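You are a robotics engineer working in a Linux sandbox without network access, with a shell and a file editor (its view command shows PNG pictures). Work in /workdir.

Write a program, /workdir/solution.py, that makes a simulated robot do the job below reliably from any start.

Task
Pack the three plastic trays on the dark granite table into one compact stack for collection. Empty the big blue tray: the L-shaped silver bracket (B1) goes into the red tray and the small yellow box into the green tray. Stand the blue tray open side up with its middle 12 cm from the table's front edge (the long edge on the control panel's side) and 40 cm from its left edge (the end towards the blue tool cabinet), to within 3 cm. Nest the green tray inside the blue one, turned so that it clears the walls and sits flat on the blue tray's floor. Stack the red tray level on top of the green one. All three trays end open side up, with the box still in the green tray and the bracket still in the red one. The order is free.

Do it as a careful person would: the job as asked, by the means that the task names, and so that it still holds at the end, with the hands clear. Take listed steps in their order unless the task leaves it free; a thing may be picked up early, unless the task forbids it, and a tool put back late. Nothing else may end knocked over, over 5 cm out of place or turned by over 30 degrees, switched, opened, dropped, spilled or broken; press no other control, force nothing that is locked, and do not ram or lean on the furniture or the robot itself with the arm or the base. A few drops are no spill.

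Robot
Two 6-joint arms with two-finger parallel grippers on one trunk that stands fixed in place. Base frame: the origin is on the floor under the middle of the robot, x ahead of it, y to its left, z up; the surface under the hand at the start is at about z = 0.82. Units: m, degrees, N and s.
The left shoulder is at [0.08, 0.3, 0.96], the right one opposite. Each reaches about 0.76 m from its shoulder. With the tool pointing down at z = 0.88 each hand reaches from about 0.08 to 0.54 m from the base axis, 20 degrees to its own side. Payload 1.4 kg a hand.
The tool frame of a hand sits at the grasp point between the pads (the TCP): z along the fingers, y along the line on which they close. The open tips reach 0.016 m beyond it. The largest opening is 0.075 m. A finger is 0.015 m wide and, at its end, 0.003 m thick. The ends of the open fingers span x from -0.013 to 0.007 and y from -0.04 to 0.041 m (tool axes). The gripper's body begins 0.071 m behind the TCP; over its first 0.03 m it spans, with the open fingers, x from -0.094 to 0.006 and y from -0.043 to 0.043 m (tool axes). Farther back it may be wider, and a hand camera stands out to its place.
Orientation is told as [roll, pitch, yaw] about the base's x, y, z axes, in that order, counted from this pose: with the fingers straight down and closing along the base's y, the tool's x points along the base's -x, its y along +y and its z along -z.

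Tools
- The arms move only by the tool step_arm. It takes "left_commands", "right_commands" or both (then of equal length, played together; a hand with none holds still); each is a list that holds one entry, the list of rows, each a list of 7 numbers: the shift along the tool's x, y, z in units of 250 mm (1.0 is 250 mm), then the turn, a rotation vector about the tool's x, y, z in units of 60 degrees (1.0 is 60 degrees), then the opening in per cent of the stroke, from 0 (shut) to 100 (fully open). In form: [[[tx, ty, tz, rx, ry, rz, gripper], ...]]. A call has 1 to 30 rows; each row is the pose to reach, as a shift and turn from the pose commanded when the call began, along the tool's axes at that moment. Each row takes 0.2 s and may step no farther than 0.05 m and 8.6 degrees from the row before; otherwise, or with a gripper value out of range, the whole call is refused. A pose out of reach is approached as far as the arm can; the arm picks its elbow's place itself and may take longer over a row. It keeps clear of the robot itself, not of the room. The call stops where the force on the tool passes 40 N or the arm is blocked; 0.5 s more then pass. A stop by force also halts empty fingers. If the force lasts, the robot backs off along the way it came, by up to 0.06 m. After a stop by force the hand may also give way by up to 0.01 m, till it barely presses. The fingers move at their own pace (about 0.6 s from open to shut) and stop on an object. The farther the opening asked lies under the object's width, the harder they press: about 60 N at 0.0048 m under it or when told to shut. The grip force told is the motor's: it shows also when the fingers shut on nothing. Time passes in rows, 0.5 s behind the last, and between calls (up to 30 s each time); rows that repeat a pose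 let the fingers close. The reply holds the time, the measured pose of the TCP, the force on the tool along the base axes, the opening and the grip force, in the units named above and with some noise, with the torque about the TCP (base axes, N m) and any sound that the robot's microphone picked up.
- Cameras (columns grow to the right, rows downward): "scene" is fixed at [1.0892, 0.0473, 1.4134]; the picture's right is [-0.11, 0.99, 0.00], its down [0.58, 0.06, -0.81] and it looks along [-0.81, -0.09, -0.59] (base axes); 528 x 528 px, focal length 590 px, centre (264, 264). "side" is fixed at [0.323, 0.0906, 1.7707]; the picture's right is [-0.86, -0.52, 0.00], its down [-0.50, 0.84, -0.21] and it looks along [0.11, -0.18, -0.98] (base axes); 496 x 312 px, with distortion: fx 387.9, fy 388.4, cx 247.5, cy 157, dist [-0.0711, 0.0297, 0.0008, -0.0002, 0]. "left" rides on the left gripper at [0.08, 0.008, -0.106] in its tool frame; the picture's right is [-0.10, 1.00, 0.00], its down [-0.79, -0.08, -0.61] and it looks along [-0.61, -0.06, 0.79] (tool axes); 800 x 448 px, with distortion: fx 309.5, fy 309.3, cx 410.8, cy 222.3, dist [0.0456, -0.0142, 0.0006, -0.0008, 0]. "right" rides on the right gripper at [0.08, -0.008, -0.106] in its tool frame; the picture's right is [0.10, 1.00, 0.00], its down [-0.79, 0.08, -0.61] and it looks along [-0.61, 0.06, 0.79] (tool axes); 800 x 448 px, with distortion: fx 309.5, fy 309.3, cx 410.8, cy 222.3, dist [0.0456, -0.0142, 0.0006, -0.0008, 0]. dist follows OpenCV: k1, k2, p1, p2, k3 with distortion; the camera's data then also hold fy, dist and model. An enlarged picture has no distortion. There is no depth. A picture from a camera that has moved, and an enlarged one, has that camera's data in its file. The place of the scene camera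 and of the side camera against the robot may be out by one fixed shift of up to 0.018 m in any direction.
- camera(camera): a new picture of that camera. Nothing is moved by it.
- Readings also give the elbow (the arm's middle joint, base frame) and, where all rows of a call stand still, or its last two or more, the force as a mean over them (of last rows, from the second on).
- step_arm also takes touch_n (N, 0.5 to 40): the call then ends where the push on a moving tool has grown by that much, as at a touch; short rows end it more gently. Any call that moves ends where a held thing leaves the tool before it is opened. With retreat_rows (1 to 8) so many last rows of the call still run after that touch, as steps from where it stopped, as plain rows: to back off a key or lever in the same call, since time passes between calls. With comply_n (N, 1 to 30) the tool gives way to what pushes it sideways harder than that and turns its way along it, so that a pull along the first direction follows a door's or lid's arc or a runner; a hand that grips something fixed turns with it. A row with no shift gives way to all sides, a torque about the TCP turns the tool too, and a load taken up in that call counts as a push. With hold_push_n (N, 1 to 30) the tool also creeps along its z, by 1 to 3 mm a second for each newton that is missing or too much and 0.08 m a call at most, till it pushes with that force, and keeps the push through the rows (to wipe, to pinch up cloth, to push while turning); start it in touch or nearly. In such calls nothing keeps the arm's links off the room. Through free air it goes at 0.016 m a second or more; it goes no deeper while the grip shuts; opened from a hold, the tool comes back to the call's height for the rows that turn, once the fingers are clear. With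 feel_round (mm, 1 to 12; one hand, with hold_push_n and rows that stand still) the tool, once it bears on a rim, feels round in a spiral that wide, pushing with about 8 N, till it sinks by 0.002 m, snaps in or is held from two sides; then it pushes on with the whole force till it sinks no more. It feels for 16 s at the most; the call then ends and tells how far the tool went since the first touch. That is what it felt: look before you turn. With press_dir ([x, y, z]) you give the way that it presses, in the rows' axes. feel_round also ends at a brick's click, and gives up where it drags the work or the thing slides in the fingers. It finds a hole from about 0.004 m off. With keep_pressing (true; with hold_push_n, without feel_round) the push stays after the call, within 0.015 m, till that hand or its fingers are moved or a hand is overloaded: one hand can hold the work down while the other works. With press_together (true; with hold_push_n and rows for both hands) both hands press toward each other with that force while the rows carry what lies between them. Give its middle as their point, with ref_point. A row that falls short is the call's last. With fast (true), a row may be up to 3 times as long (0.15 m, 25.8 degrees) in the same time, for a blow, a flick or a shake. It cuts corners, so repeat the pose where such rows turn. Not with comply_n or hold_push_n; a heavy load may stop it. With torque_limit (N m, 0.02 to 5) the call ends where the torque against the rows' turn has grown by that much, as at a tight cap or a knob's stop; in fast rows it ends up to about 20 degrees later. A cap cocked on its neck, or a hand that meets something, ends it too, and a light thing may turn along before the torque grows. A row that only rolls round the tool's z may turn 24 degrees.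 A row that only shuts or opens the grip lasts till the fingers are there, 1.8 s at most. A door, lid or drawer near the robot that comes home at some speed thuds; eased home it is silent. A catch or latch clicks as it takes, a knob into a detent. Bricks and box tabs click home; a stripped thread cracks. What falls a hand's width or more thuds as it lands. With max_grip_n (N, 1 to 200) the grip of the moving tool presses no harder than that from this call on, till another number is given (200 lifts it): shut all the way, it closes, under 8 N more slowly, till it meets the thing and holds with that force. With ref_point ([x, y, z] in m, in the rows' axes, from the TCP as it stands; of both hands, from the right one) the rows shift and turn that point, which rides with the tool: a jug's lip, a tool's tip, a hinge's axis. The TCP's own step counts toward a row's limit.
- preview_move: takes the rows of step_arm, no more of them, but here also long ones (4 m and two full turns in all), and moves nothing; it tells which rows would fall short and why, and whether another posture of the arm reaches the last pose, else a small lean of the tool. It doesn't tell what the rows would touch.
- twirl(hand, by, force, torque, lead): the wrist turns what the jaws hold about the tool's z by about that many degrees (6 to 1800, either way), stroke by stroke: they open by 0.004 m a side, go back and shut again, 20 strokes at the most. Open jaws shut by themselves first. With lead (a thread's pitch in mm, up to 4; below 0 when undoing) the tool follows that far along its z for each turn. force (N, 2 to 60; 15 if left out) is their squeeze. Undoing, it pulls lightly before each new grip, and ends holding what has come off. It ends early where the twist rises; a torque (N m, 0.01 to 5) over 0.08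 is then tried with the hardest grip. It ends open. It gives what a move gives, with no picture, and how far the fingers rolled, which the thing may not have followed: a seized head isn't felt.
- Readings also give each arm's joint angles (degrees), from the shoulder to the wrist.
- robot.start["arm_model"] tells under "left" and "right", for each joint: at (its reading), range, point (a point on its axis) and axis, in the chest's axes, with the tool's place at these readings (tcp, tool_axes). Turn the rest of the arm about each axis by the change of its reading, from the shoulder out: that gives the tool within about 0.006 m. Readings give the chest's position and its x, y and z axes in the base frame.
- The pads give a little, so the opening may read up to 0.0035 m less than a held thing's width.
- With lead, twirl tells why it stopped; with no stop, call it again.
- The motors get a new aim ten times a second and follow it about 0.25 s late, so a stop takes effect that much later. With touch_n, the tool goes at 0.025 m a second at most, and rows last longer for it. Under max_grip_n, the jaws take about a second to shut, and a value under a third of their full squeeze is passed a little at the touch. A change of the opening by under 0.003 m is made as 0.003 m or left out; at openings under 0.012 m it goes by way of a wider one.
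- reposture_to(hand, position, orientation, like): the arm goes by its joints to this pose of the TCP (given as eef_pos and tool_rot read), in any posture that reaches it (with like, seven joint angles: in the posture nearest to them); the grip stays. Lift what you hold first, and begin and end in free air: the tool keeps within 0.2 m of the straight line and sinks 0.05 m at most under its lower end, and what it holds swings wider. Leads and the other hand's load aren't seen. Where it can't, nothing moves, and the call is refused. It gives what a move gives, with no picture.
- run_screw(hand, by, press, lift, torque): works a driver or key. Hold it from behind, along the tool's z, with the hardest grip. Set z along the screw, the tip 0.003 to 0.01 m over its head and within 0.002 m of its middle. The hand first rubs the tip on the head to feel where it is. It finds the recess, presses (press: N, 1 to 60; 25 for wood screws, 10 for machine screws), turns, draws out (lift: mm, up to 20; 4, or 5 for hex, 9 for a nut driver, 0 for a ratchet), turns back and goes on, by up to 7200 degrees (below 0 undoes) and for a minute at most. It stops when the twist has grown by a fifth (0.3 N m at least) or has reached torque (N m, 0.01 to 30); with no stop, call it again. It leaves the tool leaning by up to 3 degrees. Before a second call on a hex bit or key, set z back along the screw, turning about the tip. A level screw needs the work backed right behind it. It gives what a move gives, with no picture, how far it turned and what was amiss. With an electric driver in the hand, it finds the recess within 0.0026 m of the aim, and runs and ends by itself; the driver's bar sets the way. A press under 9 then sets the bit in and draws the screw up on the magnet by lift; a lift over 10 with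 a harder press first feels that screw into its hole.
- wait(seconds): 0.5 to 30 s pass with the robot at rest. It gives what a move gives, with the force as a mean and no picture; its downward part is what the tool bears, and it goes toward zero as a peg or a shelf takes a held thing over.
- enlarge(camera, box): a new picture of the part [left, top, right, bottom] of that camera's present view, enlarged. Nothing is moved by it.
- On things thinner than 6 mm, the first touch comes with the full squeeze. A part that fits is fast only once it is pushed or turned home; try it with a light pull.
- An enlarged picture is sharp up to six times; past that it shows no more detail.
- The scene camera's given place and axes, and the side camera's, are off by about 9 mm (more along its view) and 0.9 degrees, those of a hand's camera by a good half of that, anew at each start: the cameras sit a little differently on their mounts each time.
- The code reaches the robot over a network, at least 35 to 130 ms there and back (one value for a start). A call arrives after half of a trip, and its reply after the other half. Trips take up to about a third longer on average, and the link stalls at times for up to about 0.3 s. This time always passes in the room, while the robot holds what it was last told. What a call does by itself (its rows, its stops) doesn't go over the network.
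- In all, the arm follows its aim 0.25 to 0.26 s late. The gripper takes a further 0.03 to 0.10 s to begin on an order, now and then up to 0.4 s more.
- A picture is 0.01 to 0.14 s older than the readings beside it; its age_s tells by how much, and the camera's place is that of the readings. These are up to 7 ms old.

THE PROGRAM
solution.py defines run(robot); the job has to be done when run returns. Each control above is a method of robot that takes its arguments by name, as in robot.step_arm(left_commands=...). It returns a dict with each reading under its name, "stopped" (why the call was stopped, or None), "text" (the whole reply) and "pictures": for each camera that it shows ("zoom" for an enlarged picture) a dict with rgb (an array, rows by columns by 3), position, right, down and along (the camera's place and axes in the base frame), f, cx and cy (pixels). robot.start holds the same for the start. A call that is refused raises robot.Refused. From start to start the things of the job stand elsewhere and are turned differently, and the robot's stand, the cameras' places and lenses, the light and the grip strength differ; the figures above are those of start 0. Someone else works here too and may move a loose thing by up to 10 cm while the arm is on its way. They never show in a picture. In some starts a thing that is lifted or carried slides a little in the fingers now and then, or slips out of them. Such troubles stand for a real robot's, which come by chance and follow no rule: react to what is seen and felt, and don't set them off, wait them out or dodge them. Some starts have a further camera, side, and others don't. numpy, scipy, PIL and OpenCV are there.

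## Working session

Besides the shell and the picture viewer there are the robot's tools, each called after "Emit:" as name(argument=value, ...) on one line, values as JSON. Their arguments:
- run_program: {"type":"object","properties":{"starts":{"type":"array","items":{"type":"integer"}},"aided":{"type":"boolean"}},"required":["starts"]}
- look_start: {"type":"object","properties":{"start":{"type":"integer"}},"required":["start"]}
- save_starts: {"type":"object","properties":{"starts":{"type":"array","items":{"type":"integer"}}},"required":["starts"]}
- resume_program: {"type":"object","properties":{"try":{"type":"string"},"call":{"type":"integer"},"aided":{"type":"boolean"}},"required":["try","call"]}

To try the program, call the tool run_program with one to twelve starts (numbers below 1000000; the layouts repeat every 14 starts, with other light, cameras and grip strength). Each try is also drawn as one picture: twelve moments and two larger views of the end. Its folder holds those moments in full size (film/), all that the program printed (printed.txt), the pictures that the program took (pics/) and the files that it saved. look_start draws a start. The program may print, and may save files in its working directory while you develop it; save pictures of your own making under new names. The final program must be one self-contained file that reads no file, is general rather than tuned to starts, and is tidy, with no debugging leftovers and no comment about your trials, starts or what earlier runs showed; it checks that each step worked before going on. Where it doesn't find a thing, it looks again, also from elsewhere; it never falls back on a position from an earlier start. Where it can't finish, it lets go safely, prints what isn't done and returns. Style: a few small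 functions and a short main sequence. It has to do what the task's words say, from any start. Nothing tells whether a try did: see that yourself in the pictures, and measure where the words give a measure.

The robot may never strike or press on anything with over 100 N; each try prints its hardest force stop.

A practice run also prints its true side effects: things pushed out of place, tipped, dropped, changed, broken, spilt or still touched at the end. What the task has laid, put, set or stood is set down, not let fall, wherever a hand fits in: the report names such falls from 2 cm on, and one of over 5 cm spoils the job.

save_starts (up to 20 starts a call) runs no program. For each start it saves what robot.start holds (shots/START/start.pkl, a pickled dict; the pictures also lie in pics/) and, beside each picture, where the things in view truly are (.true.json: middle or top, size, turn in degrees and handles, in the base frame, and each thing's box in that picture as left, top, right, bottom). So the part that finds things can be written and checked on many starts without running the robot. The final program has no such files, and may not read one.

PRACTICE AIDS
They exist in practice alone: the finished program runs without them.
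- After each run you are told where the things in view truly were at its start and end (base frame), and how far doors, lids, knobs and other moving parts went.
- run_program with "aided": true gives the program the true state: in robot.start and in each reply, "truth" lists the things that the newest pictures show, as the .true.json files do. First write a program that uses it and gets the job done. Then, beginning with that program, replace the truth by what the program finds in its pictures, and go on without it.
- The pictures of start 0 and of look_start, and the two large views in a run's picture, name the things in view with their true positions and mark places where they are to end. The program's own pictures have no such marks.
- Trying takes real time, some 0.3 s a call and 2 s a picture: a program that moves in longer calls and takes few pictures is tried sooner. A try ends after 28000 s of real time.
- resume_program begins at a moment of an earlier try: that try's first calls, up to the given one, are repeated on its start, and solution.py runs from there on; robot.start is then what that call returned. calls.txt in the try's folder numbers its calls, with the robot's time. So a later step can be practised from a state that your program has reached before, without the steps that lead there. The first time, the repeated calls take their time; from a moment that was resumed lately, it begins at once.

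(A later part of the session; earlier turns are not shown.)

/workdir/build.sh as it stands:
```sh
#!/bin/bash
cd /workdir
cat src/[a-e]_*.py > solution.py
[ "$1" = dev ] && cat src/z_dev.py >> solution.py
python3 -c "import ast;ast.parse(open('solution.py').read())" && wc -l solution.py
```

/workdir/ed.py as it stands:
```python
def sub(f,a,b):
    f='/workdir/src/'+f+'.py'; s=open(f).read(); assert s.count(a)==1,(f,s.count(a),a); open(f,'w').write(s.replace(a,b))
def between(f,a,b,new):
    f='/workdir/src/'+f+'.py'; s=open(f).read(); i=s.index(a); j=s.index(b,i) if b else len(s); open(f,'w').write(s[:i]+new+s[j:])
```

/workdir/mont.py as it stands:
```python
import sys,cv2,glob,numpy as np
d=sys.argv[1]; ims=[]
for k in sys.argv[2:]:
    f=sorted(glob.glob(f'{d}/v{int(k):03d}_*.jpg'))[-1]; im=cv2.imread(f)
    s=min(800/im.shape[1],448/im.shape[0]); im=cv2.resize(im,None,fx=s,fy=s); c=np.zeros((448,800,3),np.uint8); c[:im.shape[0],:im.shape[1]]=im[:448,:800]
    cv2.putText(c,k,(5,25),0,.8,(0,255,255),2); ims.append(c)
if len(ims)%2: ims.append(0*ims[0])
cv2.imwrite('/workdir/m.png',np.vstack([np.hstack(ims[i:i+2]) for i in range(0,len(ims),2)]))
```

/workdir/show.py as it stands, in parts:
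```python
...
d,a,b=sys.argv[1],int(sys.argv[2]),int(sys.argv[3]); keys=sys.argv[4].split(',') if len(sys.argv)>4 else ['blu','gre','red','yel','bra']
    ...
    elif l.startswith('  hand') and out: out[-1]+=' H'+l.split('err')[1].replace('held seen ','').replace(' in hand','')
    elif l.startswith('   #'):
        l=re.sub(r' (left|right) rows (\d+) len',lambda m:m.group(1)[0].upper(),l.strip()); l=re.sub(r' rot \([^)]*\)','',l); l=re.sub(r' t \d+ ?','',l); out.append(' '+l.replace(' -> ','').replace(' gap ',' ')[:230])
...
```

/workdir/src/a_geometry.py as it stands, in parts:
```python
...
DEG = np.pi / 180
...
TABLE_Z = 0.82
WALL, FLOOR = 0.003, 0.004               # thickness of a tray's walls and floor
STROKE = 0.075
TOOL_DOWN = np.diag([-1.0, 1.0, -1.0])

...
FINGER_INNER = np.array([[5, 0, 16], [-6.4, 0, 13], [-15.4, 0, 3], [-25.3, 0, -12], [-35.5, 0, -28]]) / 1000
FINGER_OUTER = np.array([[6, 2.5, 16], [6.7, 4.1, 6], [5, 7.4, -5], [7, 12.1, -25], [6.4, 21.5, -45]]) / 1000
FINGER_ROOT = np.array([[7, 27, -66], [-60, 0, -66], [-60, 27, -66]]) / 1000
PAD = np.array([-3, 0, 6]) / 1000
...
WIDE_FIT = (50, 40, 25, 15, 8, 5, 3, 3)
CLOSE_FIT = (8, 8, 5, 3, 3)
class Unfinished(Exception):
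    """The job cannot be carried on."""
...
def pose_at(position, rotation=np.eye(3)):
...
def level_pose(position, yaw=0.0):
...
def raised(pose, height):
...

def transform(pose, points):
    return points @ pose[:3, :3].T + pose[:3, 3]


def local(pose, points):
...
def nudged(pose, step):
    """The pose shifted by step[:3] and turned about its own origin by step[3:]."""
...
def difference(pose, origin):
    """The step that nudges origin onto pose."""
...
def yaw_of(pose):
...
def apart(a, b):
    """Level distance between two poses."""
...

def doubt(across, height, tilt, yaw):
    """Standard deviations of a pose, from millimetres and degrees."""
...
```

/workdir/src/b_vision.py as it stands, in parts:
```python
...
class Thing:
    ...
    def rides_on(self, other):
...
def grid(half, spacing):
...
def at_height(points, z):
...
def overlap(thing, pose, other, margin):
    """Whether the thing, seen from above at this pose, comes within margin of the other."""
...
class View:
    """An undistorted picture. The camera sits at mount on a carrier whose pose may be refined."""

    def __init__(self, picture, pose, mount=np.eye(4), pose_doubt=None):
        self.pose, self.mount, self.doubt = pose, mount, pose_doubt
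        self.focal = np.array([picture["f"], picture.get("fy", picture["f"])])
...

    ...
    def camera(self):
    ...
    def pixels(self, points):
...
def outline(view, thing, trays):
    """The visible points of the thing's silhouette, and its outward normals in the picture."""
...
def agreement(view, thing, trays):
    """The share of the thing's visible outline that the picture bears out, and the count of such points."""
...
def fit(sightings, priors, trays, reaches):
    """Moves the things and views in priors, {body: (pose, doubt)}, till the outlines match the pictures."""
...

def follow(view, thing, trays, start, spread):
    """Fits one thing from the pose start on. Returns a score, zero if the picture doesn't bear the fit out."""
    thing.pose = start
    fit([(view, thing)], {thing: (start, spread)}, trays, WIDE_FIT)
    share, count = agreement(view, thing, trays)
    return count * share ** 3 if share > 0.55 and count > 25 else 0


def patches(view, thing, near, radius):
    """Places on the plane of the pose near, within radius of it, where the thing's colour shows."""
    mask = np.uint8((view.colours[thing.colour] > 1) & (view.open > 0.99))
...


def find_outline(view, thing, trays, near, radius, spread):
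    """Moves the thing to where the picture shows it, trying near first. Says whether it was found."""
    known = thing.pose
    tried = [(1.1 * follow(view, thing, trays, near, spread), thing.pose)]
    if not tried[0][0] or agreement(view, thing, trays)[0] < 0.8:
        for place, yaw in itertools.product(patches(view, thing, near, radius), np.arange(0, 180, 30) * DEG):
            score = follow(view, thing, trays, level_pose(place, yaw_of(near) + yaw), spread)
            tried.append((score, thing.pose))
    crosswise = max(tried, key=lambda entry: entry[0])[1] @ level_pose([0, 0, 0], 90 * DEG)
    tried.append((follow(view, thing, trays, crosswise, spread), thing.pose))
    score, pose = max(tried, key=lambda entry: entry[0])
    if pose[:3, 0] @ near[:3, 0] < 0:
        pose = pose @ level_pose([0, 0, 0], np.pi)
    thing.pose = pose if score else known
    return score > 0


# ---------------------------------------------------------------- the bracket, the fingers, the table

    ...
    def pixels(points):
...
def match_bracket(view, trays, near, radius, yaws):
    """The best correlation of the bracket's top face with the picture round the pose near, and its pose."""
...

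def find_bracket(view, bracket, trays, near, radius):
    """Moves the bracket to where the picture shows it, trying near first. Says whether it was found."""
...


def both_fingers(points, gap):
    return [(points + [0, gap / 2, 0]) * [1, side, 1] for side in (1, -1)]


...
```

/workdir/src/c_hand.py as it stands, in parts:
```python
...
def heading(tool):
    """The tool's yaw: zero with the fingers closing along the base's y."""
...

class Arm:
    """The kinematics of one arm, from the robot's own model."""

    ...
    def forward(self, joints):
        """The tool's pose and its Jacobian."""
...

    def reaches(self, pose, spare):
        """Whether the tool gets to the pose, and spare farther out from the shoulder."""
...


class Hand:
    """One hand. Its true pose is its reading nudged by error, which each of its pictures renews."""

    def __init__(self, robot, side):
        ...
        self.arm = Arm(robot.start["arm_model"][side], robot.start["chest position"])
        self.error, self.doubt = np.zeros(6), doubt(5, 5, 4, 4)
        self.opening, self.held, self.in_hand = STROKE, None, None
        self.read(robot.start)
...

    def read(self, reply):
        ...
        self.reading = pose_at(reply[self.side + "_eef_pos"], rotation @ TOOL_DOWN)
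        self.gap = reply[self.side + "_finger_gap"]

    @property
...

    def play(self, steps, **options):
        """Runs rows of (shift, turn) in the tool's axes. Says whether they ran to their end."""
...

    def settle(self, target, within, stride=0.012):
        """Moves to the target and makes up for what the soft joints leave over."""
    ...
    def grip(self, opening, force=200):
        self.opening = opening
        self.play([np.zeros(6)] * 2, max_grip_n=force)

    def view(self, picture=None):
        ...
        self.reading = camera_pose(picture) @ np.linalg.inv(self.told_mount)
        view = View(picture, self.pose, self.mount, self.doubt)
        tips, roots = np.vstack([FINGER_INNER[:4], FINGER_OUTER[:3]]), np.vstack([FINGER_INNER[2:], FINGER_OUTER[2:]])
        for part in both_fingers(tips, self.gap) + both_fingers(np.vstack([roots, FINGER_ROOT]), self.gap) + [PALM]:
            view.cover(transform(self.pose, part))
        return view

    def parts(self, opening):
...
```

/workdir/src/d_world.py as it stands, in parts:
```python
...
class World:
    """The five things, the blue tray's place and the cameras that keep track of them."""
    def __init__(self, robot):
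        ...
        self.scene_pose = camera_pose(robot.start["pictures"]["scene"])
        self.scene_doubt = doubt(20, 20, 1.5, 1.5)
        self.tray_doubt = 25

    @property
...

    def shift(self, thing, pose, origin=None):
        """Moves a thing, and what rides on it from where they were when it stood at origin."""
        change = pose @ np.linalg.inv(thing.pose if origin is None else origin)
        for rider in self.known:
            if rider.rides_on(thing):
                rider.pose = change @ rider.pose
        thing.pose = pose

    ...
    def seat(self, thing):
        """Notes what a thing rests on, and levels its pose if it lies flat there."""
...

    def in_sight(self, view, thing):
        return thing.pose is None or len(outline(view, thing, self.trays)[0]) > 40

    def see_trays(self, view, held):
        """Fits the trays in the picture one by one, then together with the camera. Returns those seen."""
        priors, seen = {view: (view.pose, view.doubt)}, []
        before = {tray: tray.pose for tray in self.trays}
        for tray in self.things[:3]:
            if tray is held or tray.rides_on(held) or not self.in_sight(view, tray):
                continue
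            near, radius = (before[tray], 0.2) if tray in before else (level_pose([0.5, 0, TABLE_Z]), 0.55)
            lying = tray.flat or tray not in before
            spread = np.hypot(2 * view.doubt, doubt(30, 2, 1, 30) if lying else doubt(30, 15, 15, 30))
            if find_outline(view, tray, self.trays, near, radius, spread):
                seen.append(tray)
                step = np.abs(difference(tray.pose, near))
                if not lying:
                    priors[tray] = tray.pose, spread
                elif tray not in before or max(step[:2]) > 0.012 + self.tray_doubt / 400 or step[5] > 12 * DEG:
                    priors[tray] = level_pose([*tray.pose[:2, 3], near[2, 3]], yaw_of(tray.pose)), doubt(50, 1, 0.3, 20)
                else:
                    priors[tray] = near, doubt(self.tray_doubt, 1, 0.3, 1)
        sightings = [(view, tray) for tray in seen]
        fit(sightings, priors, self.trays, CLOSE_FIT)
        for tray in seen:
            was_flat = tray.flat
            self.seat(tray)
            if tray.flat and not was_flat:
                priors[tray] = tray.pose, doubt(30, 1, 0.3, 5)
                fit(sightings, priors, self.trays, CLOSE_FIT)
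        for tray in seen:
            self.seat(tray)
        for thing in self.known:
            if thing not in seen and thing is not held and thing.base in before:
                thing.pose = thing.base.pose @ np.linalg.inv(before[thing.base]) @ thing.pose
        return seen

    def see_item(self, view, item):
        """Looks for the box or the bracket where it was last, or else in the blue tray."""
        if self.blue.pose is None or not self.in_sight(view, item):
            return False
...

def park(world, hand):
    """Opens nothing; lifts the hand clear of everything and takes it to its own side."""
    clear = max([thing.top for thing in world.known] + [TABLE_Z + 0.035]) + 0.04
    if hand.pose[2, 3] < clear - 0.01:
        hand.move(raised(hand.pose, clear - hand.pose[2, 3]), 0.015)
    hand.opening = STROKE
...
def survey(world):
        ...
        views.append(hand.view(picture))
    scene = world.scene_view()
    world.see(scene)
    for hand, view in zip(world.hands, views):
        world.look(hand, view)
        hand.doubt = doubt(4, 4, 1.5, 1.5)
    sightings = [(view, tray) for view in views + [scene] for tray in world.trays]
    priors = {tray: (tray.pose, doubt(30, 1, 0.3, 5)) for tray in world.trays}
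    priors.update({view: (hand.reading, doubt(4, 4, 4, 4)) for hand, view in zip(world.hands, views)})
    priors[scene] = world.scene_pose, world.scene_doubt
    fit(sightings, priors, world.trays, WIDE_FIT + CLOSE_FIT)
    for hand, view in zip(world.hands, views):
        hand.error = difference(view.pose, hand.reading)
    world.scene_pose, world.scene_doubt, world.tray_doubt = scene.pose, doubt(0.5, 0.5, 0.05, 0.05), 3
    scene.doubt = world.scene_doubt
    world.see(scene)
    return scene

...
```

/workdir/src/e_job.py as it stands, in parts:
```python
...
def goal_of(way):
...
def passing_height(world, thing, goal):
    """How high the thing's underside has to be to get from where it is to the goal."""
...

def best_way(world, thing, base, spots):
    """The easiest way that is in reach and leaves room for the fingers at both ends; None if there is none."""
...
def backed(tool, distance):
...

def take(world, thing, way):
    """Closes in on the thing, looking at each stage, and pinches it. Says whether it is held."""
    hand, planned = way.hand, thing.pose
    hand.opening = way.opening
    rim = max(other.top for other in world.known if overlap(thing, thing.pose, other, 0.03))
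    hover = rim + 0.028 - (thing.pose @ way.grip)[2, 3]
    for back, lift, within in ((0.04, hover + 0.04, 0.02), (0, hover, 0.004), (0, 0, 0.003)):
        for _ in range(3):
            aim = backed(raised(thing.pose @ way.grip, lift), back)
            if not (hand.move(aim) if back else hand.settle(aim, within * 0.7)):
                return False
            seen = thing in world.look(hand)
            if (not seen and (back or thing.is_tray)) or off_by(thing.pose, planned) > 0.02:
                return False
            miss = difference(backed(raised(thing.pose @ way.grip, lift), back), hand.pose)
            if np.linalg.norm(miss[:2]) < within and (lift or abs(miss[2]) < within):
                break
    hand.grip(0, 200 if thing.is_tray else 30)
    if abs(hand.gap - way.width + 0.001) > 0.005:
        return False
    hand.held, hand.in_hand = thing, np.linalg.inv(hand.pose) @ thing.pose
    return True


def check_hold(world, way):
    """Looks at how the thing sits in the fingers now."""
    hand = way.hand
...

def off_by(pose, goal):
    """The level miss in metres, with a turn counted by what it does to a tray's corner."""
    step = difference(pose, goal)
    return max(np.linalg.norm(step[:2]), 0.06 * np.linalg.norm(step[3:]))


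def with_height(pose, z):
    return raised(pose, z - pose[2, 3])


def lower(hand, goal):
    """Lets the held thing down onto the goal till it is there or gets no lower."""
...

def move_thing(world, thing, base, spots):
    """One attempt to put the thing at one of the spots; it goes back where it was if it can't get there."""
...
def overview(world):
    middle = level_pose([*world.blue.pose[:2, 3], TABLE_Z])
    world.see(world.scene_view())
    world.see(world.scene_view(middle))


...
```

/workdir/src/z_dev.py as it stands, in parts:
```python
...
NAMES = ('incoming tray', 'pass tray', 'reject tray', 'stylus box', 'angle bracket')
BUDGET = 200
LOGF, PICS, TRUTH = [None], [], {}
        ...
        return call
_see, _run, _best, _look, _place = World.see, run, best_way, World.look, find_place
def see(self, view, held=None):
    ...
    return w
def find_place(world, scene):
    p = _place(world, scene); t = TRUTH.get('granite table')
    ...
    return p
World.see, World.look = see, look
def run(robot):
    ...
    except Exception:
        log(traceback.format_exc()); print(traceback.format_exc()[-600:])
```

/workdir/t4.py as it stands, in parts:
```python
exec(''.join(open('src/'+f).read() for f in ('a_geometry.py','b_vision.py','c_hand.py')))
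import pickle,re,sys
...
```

View /workdir/m.png

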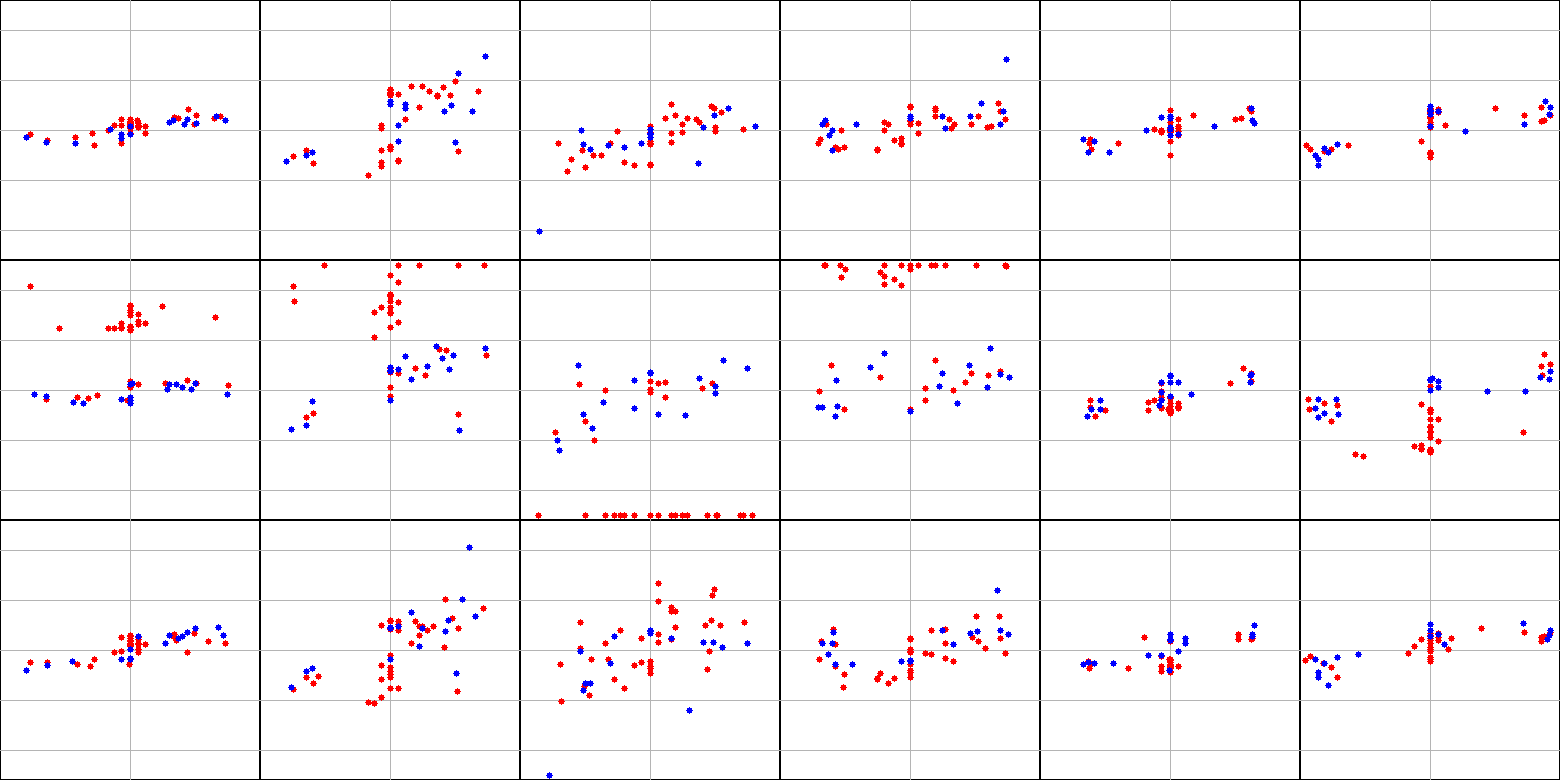

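```bash
cd /workdir; python3 - <<'EOF'
from ed import *
sub('a_geometry','TOOL_DOWN =','''JOINT_SLACK = np.radians([0.2, 0.65, 0.3, 0.3, 0.25, 0.35])      # how far friction holds each joint back
TOOL_DOWN =''')
sub('a_geometry','''def doubt(''','''def off_by(pose, goal):
    """The level miss between two poses, with a turn counted by what it does to a tray's wall."""
    step = difference(pose, goal)
    return max(np.linalg.norm(step[:2]), 0.06 * np.linalg.norm(step[3:]))


def doubt(''')
sub('a_geometry','''def transform(''','''def with_height(pose, z):
    return raised(pose, z - pose[2, 3])


def transform(''')
sub('a_geometry','PALM = ','''BODY = np.array(list(itertools.product((-100, 100), (-60, 60), (-70, -260)))) / 1000
PALM = ''')
between('e_job','def off_by','def lower','')
between('c_hand','    def reaches(self, pose, spare):','class Hand','''    def solve(self, pose, joints):
        """The joint angles near the given ones that bring the tool to the pose, and what is left over."""
        weights, last = np.array([1, 1, 1, 0.2, 0.2, 0.2]), np.inf
        for _ in range(30):
            tool, jacobian = self.forward(joints)
            gap, jacobian = weights * difference(pose, tool), weights[:, None] * jacobian
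            size = np.linalg.norm(gap)
            if size < 0.0001 or size > 0.97 * last:
                break
            step = jacobian.T @ np.linalg.solve(jacobian @ jacobian.T + 2e-4 * np.eye(6), gap)
            joints, last = np.clip(joints + step / max(1, 2 * np.abs(step).max()), *self.limits), size
        return joints, size

    def reaches(self, pose, spare):
        """Whether the tool gets to the pose, and spare farther out from the shoulder."""
        outward = (pose[:3, 3] - self.points[0]) * [1, 1, 0]
        pose = pose_at(spare * outward / np.linalg.norm(outward)) @ pose
        ahead = np.cos(heading(pose) - np.arctan2(outward[1], outward[0])) > np.cos(125 * DEG)
        return ahead and self.solve(pose, self.rest)[1] < 0.001


''')
sub('c_hand','''        self.error, self.doubt = np.zeros(6), doubt(5, 5, 4, 4)
''','''        self.error = self.usual_error = np.zeros(6)
        self.joints, self.lead = self.arm.rest, np.zeros(6)
''')
sub('c_hand','''        self.gap = reply[self.side + "_finger_gap"]
''','''        self.gap = reply[self.side + "_finger_gap"]
''')
between('c_hand','    def play(','    def settle','''    def play(self, poses, **options):
        """Runs rows given as poses in the frame of the commanded pose. Says whether they ran to their end."""
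        percent = float(np.clip(100 * self.opening / STROKE, 0, 100))
        steps = [difference(pose, np.eye(4)) / np.repeat([0.25, 60 * DEG], 3) for pose in poses]
        reply = self.robot.step_arm(**{self.side + "_commands": [[[*step.tolist(), percent] for step in steps]]},
                                    **options)
        self.read(reply)
        if reply["stopped"]:
            self.lead = np.zeros(6)
        return not reply["stopped"]

    def move(self, target, stride=0.02):
        """Eases to the target at about stride a row. Says whether it went unhindered.

        Each joint is told to go a little farther the way it turns, to make up for its friction.
        """
        start = self.pose
        pivot = self.in_hand[:3, 3] if self.held else np.zeros(3)
        way = [between(start, target, share, pivot) for share in np.linspace(0, 1, 9)]
        lengths = np.array([difference(b, a) for a, b in zip(way, way[1:])]).reshape(8, 2, 3)
        count = int(8 * (np.linalg.norm(lengths, axis=2) / [stride, min(4, 300 * stride) * DEG]).max()) + 2
        shares = np.linspace(0, 1, count + 1)[1:]
        self.joints = self.arm.solve(self.reading, self.joints)[0]
        commands = [self.arm.forward(self.joints + self.lead)[0]]
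        for share in np.r_[shares ** 2 * (3 - 2 * shares), 1]:
            joints = self.arm.solve(nudged(between(start, target, share, pivot), -self.error), self.joints)[0]
            self.lead = np.clip(self.lead + 6 * (joints - self.joints), -JOINT_SLACK, JOINT_SLACK)
            self.joints = joints
            commands += split(commands[-1], self.arm.forward(joints + self.lead)[0])
        return all(self.play(np.linalg.inv(commands[first]) @ commands[first + 1:first + 31])
                   for first in range(0, len(commands) - 1, 30))

''')
sub('c_hand','''class Arm:''','''def split(start, end):
    """The fewest poses that lead from start to end in steps that one row may take."""
    step = difference(end, start)
    count = int(max(np.linalg.norm(step[:3]) / 0.045, np.linalg.norm(step[3:]) / (7.5 * DEG))) + 1
    return [nudged(start, step * (i + 1) / count) for i in range(count)]


class Arm:''')
sub('c_hand','self.play([np.zeros(6)] * 2, max_grip_n=force)','self.play([np.eye(4)] * 2, max_grip_n=force)')
sub('c_hand','View(picture, self.pose, self.mount, self.doubt)','View(picture, self.pose, self.mount)')
sub('c_hand','''        tips, roots = np.vstack([FINGER_INNER[:4], FINGER_OUTER[:3]]), np.vstack([FINGER_INNER[2:], FINGER_OUTER[2:]])
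        for part in both_fingers(tips, self.gap) + both_fingers(np.vstack([roots, FINGER_ROOT]), self.gap) + [PALM]:
            view.cover(transform(self.pose, part))
        return view
''','''        self.cover(view, PALM)
        return view

    def cover(self, view, body):
        """Marks what the fingers and the gripper's body hide in the view."""
        tips, roots = np.vstack([FINGER_INNER[:4], FINGER_OUTER[:3]]), np.vstack([FINGER_INNER[2:], FINGER_OUTER[2:]])
        for part in both_fingers(tips, self.gap) + both_fingers(np.vstack([roots, FINGER_ROOT]), self.gap) + [body]:
            view.cover(transform(self.pose, part))
''')
sub('b_vision','''mount=np.eye(4), pose_doubt=None):
        self.pose, self.mount, self.doubt = pose, mount, pose_doubt''','''mount=np.eye(4)):
        self.pose, self.mount = pose, mount''')
between('b_vision','def follow(','def patches','''def follow(view, thing, trays, start, spread):
    """Fits one thing from the pose start on. Returns a score, zero if the picture doesn't bear the fit out, and the pose."""
    known, thing.pose = thing.pose, start
    fit([(view, thing)], {thing: (start, spread)}, trays, WIDE_FIT)
    share, count = agreement(view, thing, trays)
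    pose, thing.pose = thing.pose, known
    return share ** 3 * np.sqrt(count) if share > 0.6 and count > 25 else 0, pose


''')
between('b_vision','def find_outline(','# ---------------------------------------------------------------- the bracket','''def find_outline(view, thing, trays, near, radius, spread):
    """The thing's pose as the picture shows it, within radius of near and by preference at near; or None."""
    score, pose = follow(view, thing, trays, near, spread)
    tried = [(max(1.2 * score, 1.5) if score else 0, pose)]
    if radius and score < 6:
        for place, yaw in itertools.product(patches(view, thing, near, radius), np.arange(0, 180, 30) * DEG):
            tried.append(follow(view, thing, trays, level_pose(place, yaw_of(near) + yaw), spread))
    if radius:
        crosswise = max(tried, key=lambda entry: entry[0])[1] @ level_pose([0, 0, 0], 90 * DEG)
        tried.append(follow(view, thing, trays, crosswise, spread))
    score, pose = max([tried[0]] + [entry for entry in tried if entry[0] > 3], key=lambda entry: entry[0])
    if score:
        return pose if pose[:3, 0] @ near[:3, 0] > 0 else pose @ level_pose([0, 0, 0], np.pi)


''')
between('b_vision','def find_bracket(','def both_fingers','''def find_bracket(view, trays, near, radius):
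    """The bracket's pose as the picture shows it, within radius of near and by preference at near; or None."""
    fine = np.arange(-10, 11, 2) * DEG
    score, pose = match_bracket(view, trays, near, 0.012, fine)
    if radius and score < 0.75:
        _, rough = match_bracket(view, trays, near, radius, np.arange(0, 360, 12) * DEG)
        score, pose = max((score, pose), match_bracket(view, trays, rough, 0.012, fine), key=lambda entry: entry[0])
    if score > 0.68:
        return pose


''')
sub('d_world','''        self.scene_doubt = doubt(20, 20, 1.5, 1.5)
        self.tray_doubt = 25
''','')
between('d_world','    def in_sight(','def park(','''    def in_sight(self, view, thing):
        return thing.pose is None or len(outline(view, thing, self.trays)[0]) > 40

    @property
    def loose(self):
        """The things that no hand carries."""
        held = [hand.held for hand in self.hands if hand.held]
        return [thing for thing in self.things if not any(thing is load or thing.rides_on(load) for load in held)]

    def locate(self, view, thing, radius):
        """Brings the thing's pose up to date, if the picture shows it within radius of where it was."""
        if thing.pose is not None:
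            near = thing.pose
        elif thing.is_tray or self.blue.pose is None:
            near, radius = level_pose([0.5, 0, TABLE_Z]), 0.55 if thing.is_tray else 0.3
        else:
            near = raised(self.blue.pose, FLOOR)
        lying = thing.flat or thing.pose is None
        for _ in range(2):
            if thing is self.bracket:
                pose = find_bracket(view, self.trays, near, radius)
            else:
                spread = doubt(30, 1, 0.5, 30) if lying else doubt(30, 15 if thing.is_tray else 5, 15, 30)
                pose = find_outline(view, thing, self.trays, near, radius, spread)
            if pose is None:
                return False
            self.shift(thing, pose)
            self.seat(thing)
            if thing.flat == lying and abs(thing.pose[2, 3] - near[2, 3]) < 0.002:
                break
            near, lying = thing.pose, thing.flat
        return True

    def scan(self, view):
        """Searches a picture for all the loose things. Returns those found."""
        return [thing for thing in self.loose if self.in_sight(view, thing) and self.locate(view, thing, 0.16)]

    def stands(self, view, tray):
        """Whether a hand's picture shows the tray about where it is known to be."""
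        score, pose = follow(view, tray, self.trays, tray.pose, doubt(8, 4, 2, 3))
        return score > 0 and off_by(pose, tray.pose) < 0.012 + 0.04 * apart(view.camera, tray.pose)

    def look(self, hand, view=None):
        """Takes a picture with the hand and refines its pose and those of the things seen. Returns these."""
        view, held, seen = view or hand.view(), hand.held, []
        if held:
            self.shift(held, hand.pose @ hand.in_hand)
            score, pose = follow(view, held, self.trays, held.pose, doubt(5, 5, 5, 3)) if held.is_tray else (0, None)
            if score:
                self.shift(held, pose)
                hand.in_hand, seen = np.linalg.inv(hand.pose) @ pose, [held]
        loose = [thing for thing in self.loose if thing.pose is not None and self.in_sight(view, thing)]
        trays = [tray for tray in loose if tray.is_tray and self.stands(view, tray)]
        before = {tray: tray.pose for tray in trays}
        priors = {tray: (tray.pose, doubt(1, 0.3, 0.1, 0.5) if tray.flat else doubt(3, 3, 2, 2)) for tray in trays}
        priors[view] = nudged(hand.reading, 0.7 * hand.error + 0.3 * hand.usual_error), doubt(3, 3, 1.5, 1.5)
        fit([(view, tray) for tray in trays], priors, self.trays, WIDE_FIT[2:])
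        for tray in trays:
            self.seat(tray)
        for thing in self.known:
            if thing not in trays and thing is not held and thing.base in trays:
                thing.pose = thing.base.pose @ np.linalg.inv(before[thing.base]) @ thing.pose
        hand.error = difference(view.pose, hand.reading)
        if held:
            self.shift(held, hand.pose @ hand.in_hand)
        return seen + trays + [item for item in loose if not item.is_tray and self.locate(view, item, 0)]

    def scene_view(self, around=None):
        """The scene camera's picture, enlarged round a pose if one is given and in the picture."""
        box = np.zeros((2, 2), int)
        if around is not None:
            whole = View(self.robot.start["pictures"]["scene"], self.scene_pose)
            corners = whole.pixels(around[:3, 3] + at_height(grid(0.16, 0.16), 0)).reshape(-1, 2)
            box = np.clip([corners.min(0), corners.max(0)], 0, whole.open.shape[::-1]).astype(int)
        if np.diff(box, axis=0).min() > 30:
            picture = self.robot.enlarge(camera="scene", box=box.ravel().tolist())["pictures"]["zoom"]
        else:
            picture = self.robot.camera(camera="scene")["pictures"]["scene"]
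        view = View(picture, self.scene_pose)
        for hand in self.hands:
            hand.cover(view, BODY)
        return view


''')
sub('d_world','''    def shift(self, thing, pose, origin=None):
        """Moves a thing, and what rides on it from where they were when it stood at origin."""
        change = pose @ np.linalg.inv(thing.pose if origin is None else origin)
        for rider in self.known:
            if rider.rides_on(thing):
                rider.pose = change @ rider.pose
''','''    def shift(self, thing, pose):
        """Moves a thing and what rides on it."""
        for rider in self.known:
            if rider.rides_on(thing):
                rider.pose = pose @ np.linalg.inv(thing.pose) @ rider.pose
''')
between('d_world','    scene = world.scene_view()\n','def find_place','''    scene = world.scene_view()
    world.scan(scene)
    if world.blue.pose is None:
        raise Unfinished("the blue tray was not found")
    priors = {tray: (tray.pose, doubt(30, 0.5, 0.2, 3)) for tray in world.trays}
    priors.update({view: (hand.reading, doubt(3, 3, 4, 4)) for hand, view in zip(world.hands, views)})
    priors[scene] = world.scene_pose, doubt(20, 20, 1.5, 1.5)
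    fit(list(itertools.product(views + [scene], world.trays)), priors, world.trays, (60, 60) + WIDE_FIT + CLOSE_FIT)
    for hand, view in zip(world.hands, views):
        hand.error = hand.usual_error = difference(view.pose, hand.reading)
    world.scene_pose, world.box.pose, world.bracket.pose = scene.pose, None, None
    world.scan(scene)
    return scene


''')
between('e_job','def take(','def check_hold','''def take(world, thing, way):
    """Closes in on the thing, looking at each stage, and pinches it. Says whether it is held."""
    hand, planned = way.hand, thing.pose
    hand.opening = way.opening
    rim = max(other.top for other in world.known if overlap(thing, thing.pose, other, 0.03))
    hover = rim + 0.028 - (thing.pose @ way.grip)[2, 3]
    for back, lift, within in ((0.04, hover + 0.04, 0.03), (0, hover, 0.005), (0, 0, 0.004)):
        for _ in range(3):
            if not hand.move(backed(raised(thing.pose @ way.grip, lift), back), 0.02 if back else 0.01):
                return False
            seen = world.look(hand)
            if not (thing in seen or (thing.base in seen and not thing.is_tray and not back)):
                return False
            if off_by(thing.pose, planned) > 0.02:
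                return False
            miss = local(backed(raised(thing.pose @ way.grip, lift), back), hand.pose[:3, 3])
            if np.all(np.abs(miss) < within * np.array([1.3, 0.8, 2 if lift else 1])):
                break
    hand.grip(0, 200 if thing.is_tray else 30)
    if abs(hand.gap - way.width + 0.001) > 0.005:
        return False
    hand.held, hand.in_hand = thing, np.linalg.inv(hand.pose) @ thing.pose
    return True


''')
between('e_job','def check_hold','def move_thing','''def check(world, way):
    """Looks at how the thing sits in the fingers now, and at whether its base is still where it was."""
    hand, thing = way.hand, way.hand.held
    seen = world.look(hand)
    pad = local(thing.pose, transform(hand.pose, PAD))
    in_pads = pad[2] < thing.size[2] + 0.008 and cdist([pad[:2]], thing.solid[:, :2]).min() < 0.008
    if not (thing in seen and in_pads if thing.is_tray else hand.gap > 0.008):
        raise Slipped
    if way.base and way.base not in seen and apart(thing.pose, way.base.pose) < 0.1:
        world.scan(world.scene_view())


def lower(hand, goal):
    """Lets the held thing down till it bears lightly on the goal."""
    tool = goal @ np.linalg.inv(hand.in_hand)
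    if hand.move(raised(tool, -0.005), 0.007) and hand.pose[2, 3] > tool[2, 3]:
        hand.move(raised(tool, -0.004), 0.007)


def carry(world, way):
    """Lifts the held thing just clear, brings it over its goal and sets it down. Says whether it is there."""
    hand, thing = way.hand, way.hand.held
    within = 0.004 if thing.is_tray and way.base else 0.008
    for _ in range(10):
        height, lowered = passing_height(world, thing, goal_of(way)), False
        tool = with_height(goal_of(way), height) @ np.linalg.inv(hand.in_hand)
        if not hand.reaches(tool):
            return False
        if off_by(thing.pose, goal_of(way)) < within:
            lower(hand, goal_of(way))
            lowered = True
        elif thing.pose[2, 3] < height - 0.006:
            hand.settle(raised(hand.pose, height - thing.pose[2, 3]), 0.005)
        else:
            hand.move(tool, 0.015)
        check(world, way)
        miss = off_by(thing.pose, goal_of(way))
        if lowered and miss < within + 0.003 and thing.pose[2, 3] < goal_of(way)[2, 3] + 0.006:
            return True
    return False


def let_go(world, thing, way):
    """Opens the fingers and takes the hand away."""
    hand = way.hand
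    if hand.held:
        world.seat(thing)
        thing.flat = False
    hand.held = None
    if hand.opening < way.opening:
        hand.grip(way.opening)
    park(world, hand)


''')
sub('d_world','''    """Opens nothing; lifts the hand clear of everything and takes it to its own side."""''','''    """Lifts the hand clear of everything and takes it to its own side."""''')
sub('d_world','''        hand.move(raised(hand.pose, clear - hand.pose[2, 3]), 0.015)''','''        hand.settle(with_height(hand.pose, clear), 0.012, 0.01)''')
sub('e_job','''    middle = level_pose([*world.blue.pose[:2, 3], TABLE_Z])
    world.see(world.scene_view())
    world.see(world.scene_view(middle))
''','''    world.scan(world.scene_view())
    world.scan(world.scene_view(world.blue.pose))
''')
between('z_dev','_see, _run','def best_way','''_scan, _run, _best, _look, _place, _move = World.scan, run, best_way, World.look, find_place, Hand.move
def note(self, view, seen, t):
    name = 'v%03d_%d.jpg' % (self.robot.n, len(PICS)); PICS.append(name); cv2.imwrite(name, overlay(self, view))
    log('SEE', name, '%.1fs' % t, describe(self, seen))
def scan(self, view):
    t = time.process_time(); seen = _scan(self, view); note(self, view, seen, time.process_time() - t)
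    return seen
def look(self, hand, view=None):
    view = view or hand.view(); t = time.process_time(); seen = _look(self, hand, view); note(self, view, seen, time.process_time() - t)
    log('  hand', hand.side, 'err', f3(hand.error[:3]), f3(hand.error[3:], 1 / DEG), ('held seen %s in hand %s' % (hand.held in seen, f3(local(hand.held.pose, transform(hand.pose, PAD))))) if hand.held else '')
    return seen
def move(self, target, stride=0.02):
    ok = _move(self, target, stride); log('  miss', f3(difference(self.pose, target)[:3])); return ok
''')
sub('z_dev','World.see, World.look = see, look','World.scan, World.look, Hand.move = scan, look, move')
sub('z_dev','print(traceback.format_exc()[-600:])','print(traceback.format_exc()[-200:])')
sub('z_dev','BUDGET = 200','BUDGET = 170')
s=open('show.py').read()
s=s.replace("    elif l.startswith('   #'):","    elif l.startswith('  miss') and out: out[-1]+=l[1:]\n    elif l.startswith('   #'):").replace("l=re.sub(r' t \\d+ ?','',l);","l=re.sub(r' t \\d+ ?','',l); l=re.sub(r\"\\['stops so far.*\",'',l);")
open('show.py','w').write(s)
EOF
./build.sh dev
```

```text
1119 solution.py
```

Emit:
run_program(starts=[0], aided=true)

```text
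start 0: the program ran to its end; ended at 197 s after 96 calls; force stops 0; side effects: none; picture: runs/006_start0/film.png
truly, at the start (base frame, m): angle bracket middle [0.606, 0.075, 0.831], turned -90.0 degrees; reject tray middle [0.486, 0.229, 0.837], turned -9.0 degrees; stylus box middle [0.603, -0.015, 0.832], turned 0.0 degrees; pass tray middle [0.466, -0.227, 0.837], turned -148.0 degrees; incoming tray middle [0.573, 0.047, 0.834], turned -90.0 degrees; granite table middle [1.0, -0.43, 0.755], turned -90.0 degrees; program dial middle [0.69, -0.294, 0.852], turned to 0.0 degrees (shut 0.0, open 150.0); speed dial middle [0.69, -0.228, 0.852], turned to 75.0 degrees (shut 0.0, open 150.0); minus y key middle [0.696, -0.378, 0.847], slid to -0.0 (shut 0.0, open 0.003); minus x key middle [0.726, -0.348, 0.847], slid to -0.0 (shut 0.0, open 0.003); plus x key middle [0.726, -0.408, 0.847], slid to -0.0 (shut 0.0, open 0.003); back light switch middle [0.756, -0.29, 0.846], turned to -11.0 degrees (shut -11.0, open 11.0); dome light switch middle [0.756, -0.255, 0.846], turned to -11.0 degrees (shut -11.0, open 11.0); plus y key middle [0.756, -0.378, 0.847], slid to -0.0 (shut 0.0, open 0.003); ring light switch middle [0.756, -0.22, 0.846], turned to 11.0 degrees (shut -11.0, open 11.0); run key middle [0.704, -0.54, 0.847], slid to -0.0 (shut 0.0, open 0.003)
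truly, at the end (base frame, m): angle bracket middle [0.55, 0.025, 0.831], turned -92.0 degrees; reject tray middle [0.486, 0.229, 0.837], turned -9.0 degrees; stylus box middle [0.544, -0.065, 0.832], turned -2.0 degrees; pass tray middle [0.466, -0.227, 0.837], turned -148.0 degrees; incoming tray middle [0.516, -0.002, 0.834], turned -92.0 degrees; granite table middle [1.0, -0.43, 0.755], turned -90.0 degrees; minus y key middle [0.696, -0.378, 0.847], slid to -0.0 (shut 0.0, open 0.003); program dial middle [0.69, -0.294, 0.852], turned to 0.0 degrees (shut 0.0, open 150.0); down key middle [0.704, -0.454, 0.847], slid to -0.0 (shut 0.0, open 0.003); speed dial middle [0.69, -0.228, 0.852], turned to 75.0 degrees (shut 0.0, open 150.0); minus x key middle [0.726, -0.348, 0.847], slid to -0.0 (shut 0.0, open 0.003); park key middle [0.704, -0.5, 0.847], slid to -0.0 (shut 0.0, open 0.003); plus x key middle [0.726, -0.408, 0.847], slid to -0.0 (shut 0.0, open 0.003); run key middle [0.704, -0.54, 0.847], slid to -0.0 (shut 0.0, open 0.003); plus y key middle [0.756, -0.378, 0.847], slid to -0.0 (shut 0.0, open 0.003); up key middle [0.751, -0.454, 0.847], slid to -0.0 (shut 0.0, open 0.003)
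truly, parts that move: program dial turns from 0 (shut) to 150 (open) degrees: 0 at the start, 0 to 0 on the way, 0 at the end; speed dial turns from 0 (shut) to 150 (open) degrees: 75 at the start, 75 to 75 on the way, 75 at the end; minus y key slides from 0 (shut) to 3 (open) mm: -0 at the start, -0 to -0 on the way, -0 at the end; minus x key slides from 0 (shut) to 3 (open) mm: -0 at the start, -0 to -0 on the way, -0 at the end; plus x key slides from 0 (shut) to 3 (open) mm: -0 at the start, -0 to -0 on the way, -0 at the end; back light switch turns from -11 (shut) to 11 (open) degrees: -11 at the start, -11 to -11 on the way, -11 at the end; dome light switch turns from -11 (shut) to 11 (open) degrees: -11 at the start, -11 to -11 on the way, -11 at the end; plus y key slides from 0 (shut) to 3 (open) mm: -0 at the start, -0 to -0 on the way, -0 at the end
Not finished: too many attempts.
```

```bash
cd /workdir; python3 show.py 006_start0 0 12 | cut -c1-250 | tail -7;  python3 show.py 006_start0 12 45 blu,bra | cut -c1-220; python3 mont.py runs/006_start0 31 35 | tail -1
```

```text
SEE 8 blu* (577,45,0) 90 t0 e(4,-2,0)0 T0 | gre* (469,-230,0) 32 t0 e(3,-3,0)0 T0 | red* (488,229,0) -9 t0 e(2,0,0)-0 T0 | yel* (608,-18,4) 179 t0 e(5,-3,-1)-1 T0 | bra (612,73,4) -90 t0 e(6,-2,0)0 T0 H (-0,1,-2) (-3,-2,4)
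PLACE (516,-3,820) 89.8 (6,-3)
 #9L 140 g100(361,370,1033) F (3,0,1) 74.9 miss (0,1,1)
SEE 10 blu* (577,46,0) 90 t0 e(4,-1,0)0 T0 | gre* (468,-229,0) 33 t0 e(2,-2,0)1 T0 | red* (489,228,0) -8 t0 e(3,-1,0)1 T0 | yel* (608,-16,4) 178 t0 e(5,-1,-1)-2 T0 | bra* (612,74,4) -90 t0 e(6,-1,0)0 T0
SEE 11 blu* (578,46,0) 90 t0 e(5,-1,0)0 T0 | gre* (468,-229,0) 33 t0 e(2,-2,0)1 T0 | red* (488,228,0) -9 t0 e(2,-1,0)0 T0 | yel* (609,-16,4) 179 t0 e(6,-1,-1)-1 T0 | bra* (613,74,4) -90 t0 e(7,-1,0)0 T0
PLAN blue tray -> None left grip (94,5,28) pitch 25 heading 0 -> -0 cost 11.7 0.1s
 #12L 312 g36(533,139,927) F (-4,2,-1) 27.0 miss (-0,0,1)
 #12L 312 g36(533,139,927) F (-4,2,-1) 27.0 miss (-0,0,1)
SEE 13 blu* (577,47,0) 90 t0 e(4,0,0)0 T0 | bra* (609,74,4) -90 t0 e(3,-1,0)0 T0 H (1,-1,0) (-3,-1,4)
 #14L 61 g36(574,140,884) F (-5,1,-1) 27.0 miss (3,-1,2)
SEE 15 blu* (576,47,0) 90 t0 e(3,0,0)0 T0 | bra* (609,74,4) -90 t0 e(3,-1,0)0 T0 H (2,-2,1) (-4,0,3)
 #16L 31 g36(568,141,844) F (6,-2,-1) 27.0 miss (-1,-1,-3)
SEE 17 blu* (577,46,0) 91 t0 e(4,-1,0)1 T0 | bra* (609,73,4) -89 t0 e(3,-2,0)1 T0 H (-3,-1,3) (-3,0,4)
 #18L 7 g36(573,141,847) F (-6,2,0) 27.0 miss (-0,1,2)
SEE 19 blu* (576,46,0) 91 t0 e(3,-1,0)1 T0 | bra* (610,74,4) -89 t0 e(4,-1,0)1 T0 H (-3,-2,4) (-3,0,4)
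 #20L 0 g0(574,141,847) F (-5,1,0) 2.3
 #21L 24 g0(569,143,852) F (-3,1,-4) 2.3 miss (-5,2,-7)
 #22L 12 g0(572,141,856) F (5,-1,-3) 2.3 miss (-2,0,-4)
SEE 23 blu* (569,48,10) 90 t2 e(-1,-1,4)1 T1 | bra (603,75,13) -90 t2 e(0,-1,3)1 T1 H (-4,0,5) (-3,1,4) True (94,-2,25)
 #24L 75 g0(518,92,854) F (11,-5,-3) 2.3 miss (0,2,-2)
SEE 25 blu* (515,-4,8) 91 t1 e(-1,-6,4)1 T1 | bra (549,23,12) -89 t1 e(-2,-5,3)1 T1 H (-7,-4,4) (-3,1,4) True (94,-2,25)
 #26L 25 g0(520,93,849) F (-0,-1,3) 2.3 miss (1,-2,9)
 #27L 8 g0(521,93,848) F (1,-1,7) 2.3 miss (1,-1,8)
SEE 28 blu* (516,-7,5) 90 t1 e(0,-5,3)2 T1 | bra (550,20,9) -90 t1 e(0,-5,2)2 T1 H (-7,-7,6) (-3,1,5) True (94,-2,25)
 #29L 0 g36(528,90,850) F (-0,-0,3) 27.4
 #30L 54 g36(528,91,882) F (-0,-1,-2) 27.4 miss (-0,1,-7)
 #31L 357 g100(367,377,1025) F (4,1,1) 74.5 miss (-0,0,1)
SEE 32 blu* (519,-2,0) 88 t0 e(3,-0,0)0 T0 | bra*! (561,24,10) -92 t1 e(11,-0,7)0 T0
SEE 33 blu* (520,-2,0) 88 t0 e(4,-0,0)0 T0 | bra*! (562,25,11) -92 t1 e(12,0,8)0 T0
PLAN bracket -> red tray left grip (-12,11,19) pitch 35 heading -2 -> -8 cost 15.3 0.2s
 #34L 387 g47(536,52,911) F (-3,2,-1) 34.6 miss (1,0,1)
SEE 35 blu* (520,-2,0) 89 t0 e(4,-0,0)1 T0 | bra! (562,25,11) -91 t1 e(12,-0,8)1 T0 H (0,-1,1) (-3,1,3)
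 #36L 387 g100(360,372,1027) F (-1,-1,-3) 74.5 miss (-0,1,-2)
SEE 37 blu* (519,-3,0) 88 t0 e(3,-1,0)0 T0 | bra*! (562,24,12) -92 t1 e(12,-0,8)0 T0
SEE 38 blu* (521,-2,0) 88 t0 e(5,0,0)0 T0 | bra*! (564,25,13) -92 t1 e(15,0,10)0 T0
PLAN bracket -> red tray left grip (-12,11,19) pitch 35 heading -2 -> -8 cost 16.0 0.2s
 #39L 388 g47(529,47,915) F (-6,2,-1) 34.6 miss (-1,1,-0)
SEE 40 blu* (520,-2,0) 89 t0 e(4,0,0)1 T0 | bra! (564,25,13) -91 t1 e(14,0,10)1 T0 H (2,-0,0) (-4,0,3)
 #41L 387 g100(358,369,1028) F (0,-2,-2) 74.5 miss (-1,-1,-2)
SEE 42 blu* (519,-2,0) 88 t0 e(3,-0,0)0 T0 | bra*! (564,24,14) -92 t1 e(14,-0,10)0 T0
SEE 43 blu* (521,-2,0) 88 t0 e(5,-0,0)0 T0 | bra*! (566,25,15) -92 t2 e(17,0,11)0 T0
PLAN bracket -> red tray left grip (-12,11,19) pitch 35 heading -2 -> -8 cost 17.7 0.3s
 #44L 387 g47(530,46,919) F (-3,3,-1) 34.6 miss (-1,-0,-0)
SEE 45 blu* (520,-2,0) 89 t0 e(4,0,0)1 T0 | bra! (566,25,15) -91 t2 e(16,0,11)1 T0 H (2,-0,0) (-4,1,3)Traceback (most recent call last):
  File "/workdir/mont.py", line 4, in <module>
    f=sorted(glob.glob(f'{d}/v{int(k):03d}_*.jpg'))[-1]; im=cv2.imread(f)
      ~~~~~~~~~~~~~~~~~~~~~~~~~~~~~~~~~~~~~~~~~~~~~^^^^
IndexError: list index out of range
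```

```bash
cd /workdir; python3 mont.py runs/006_start0 17 23 25 28
```

```text
(no output)
```

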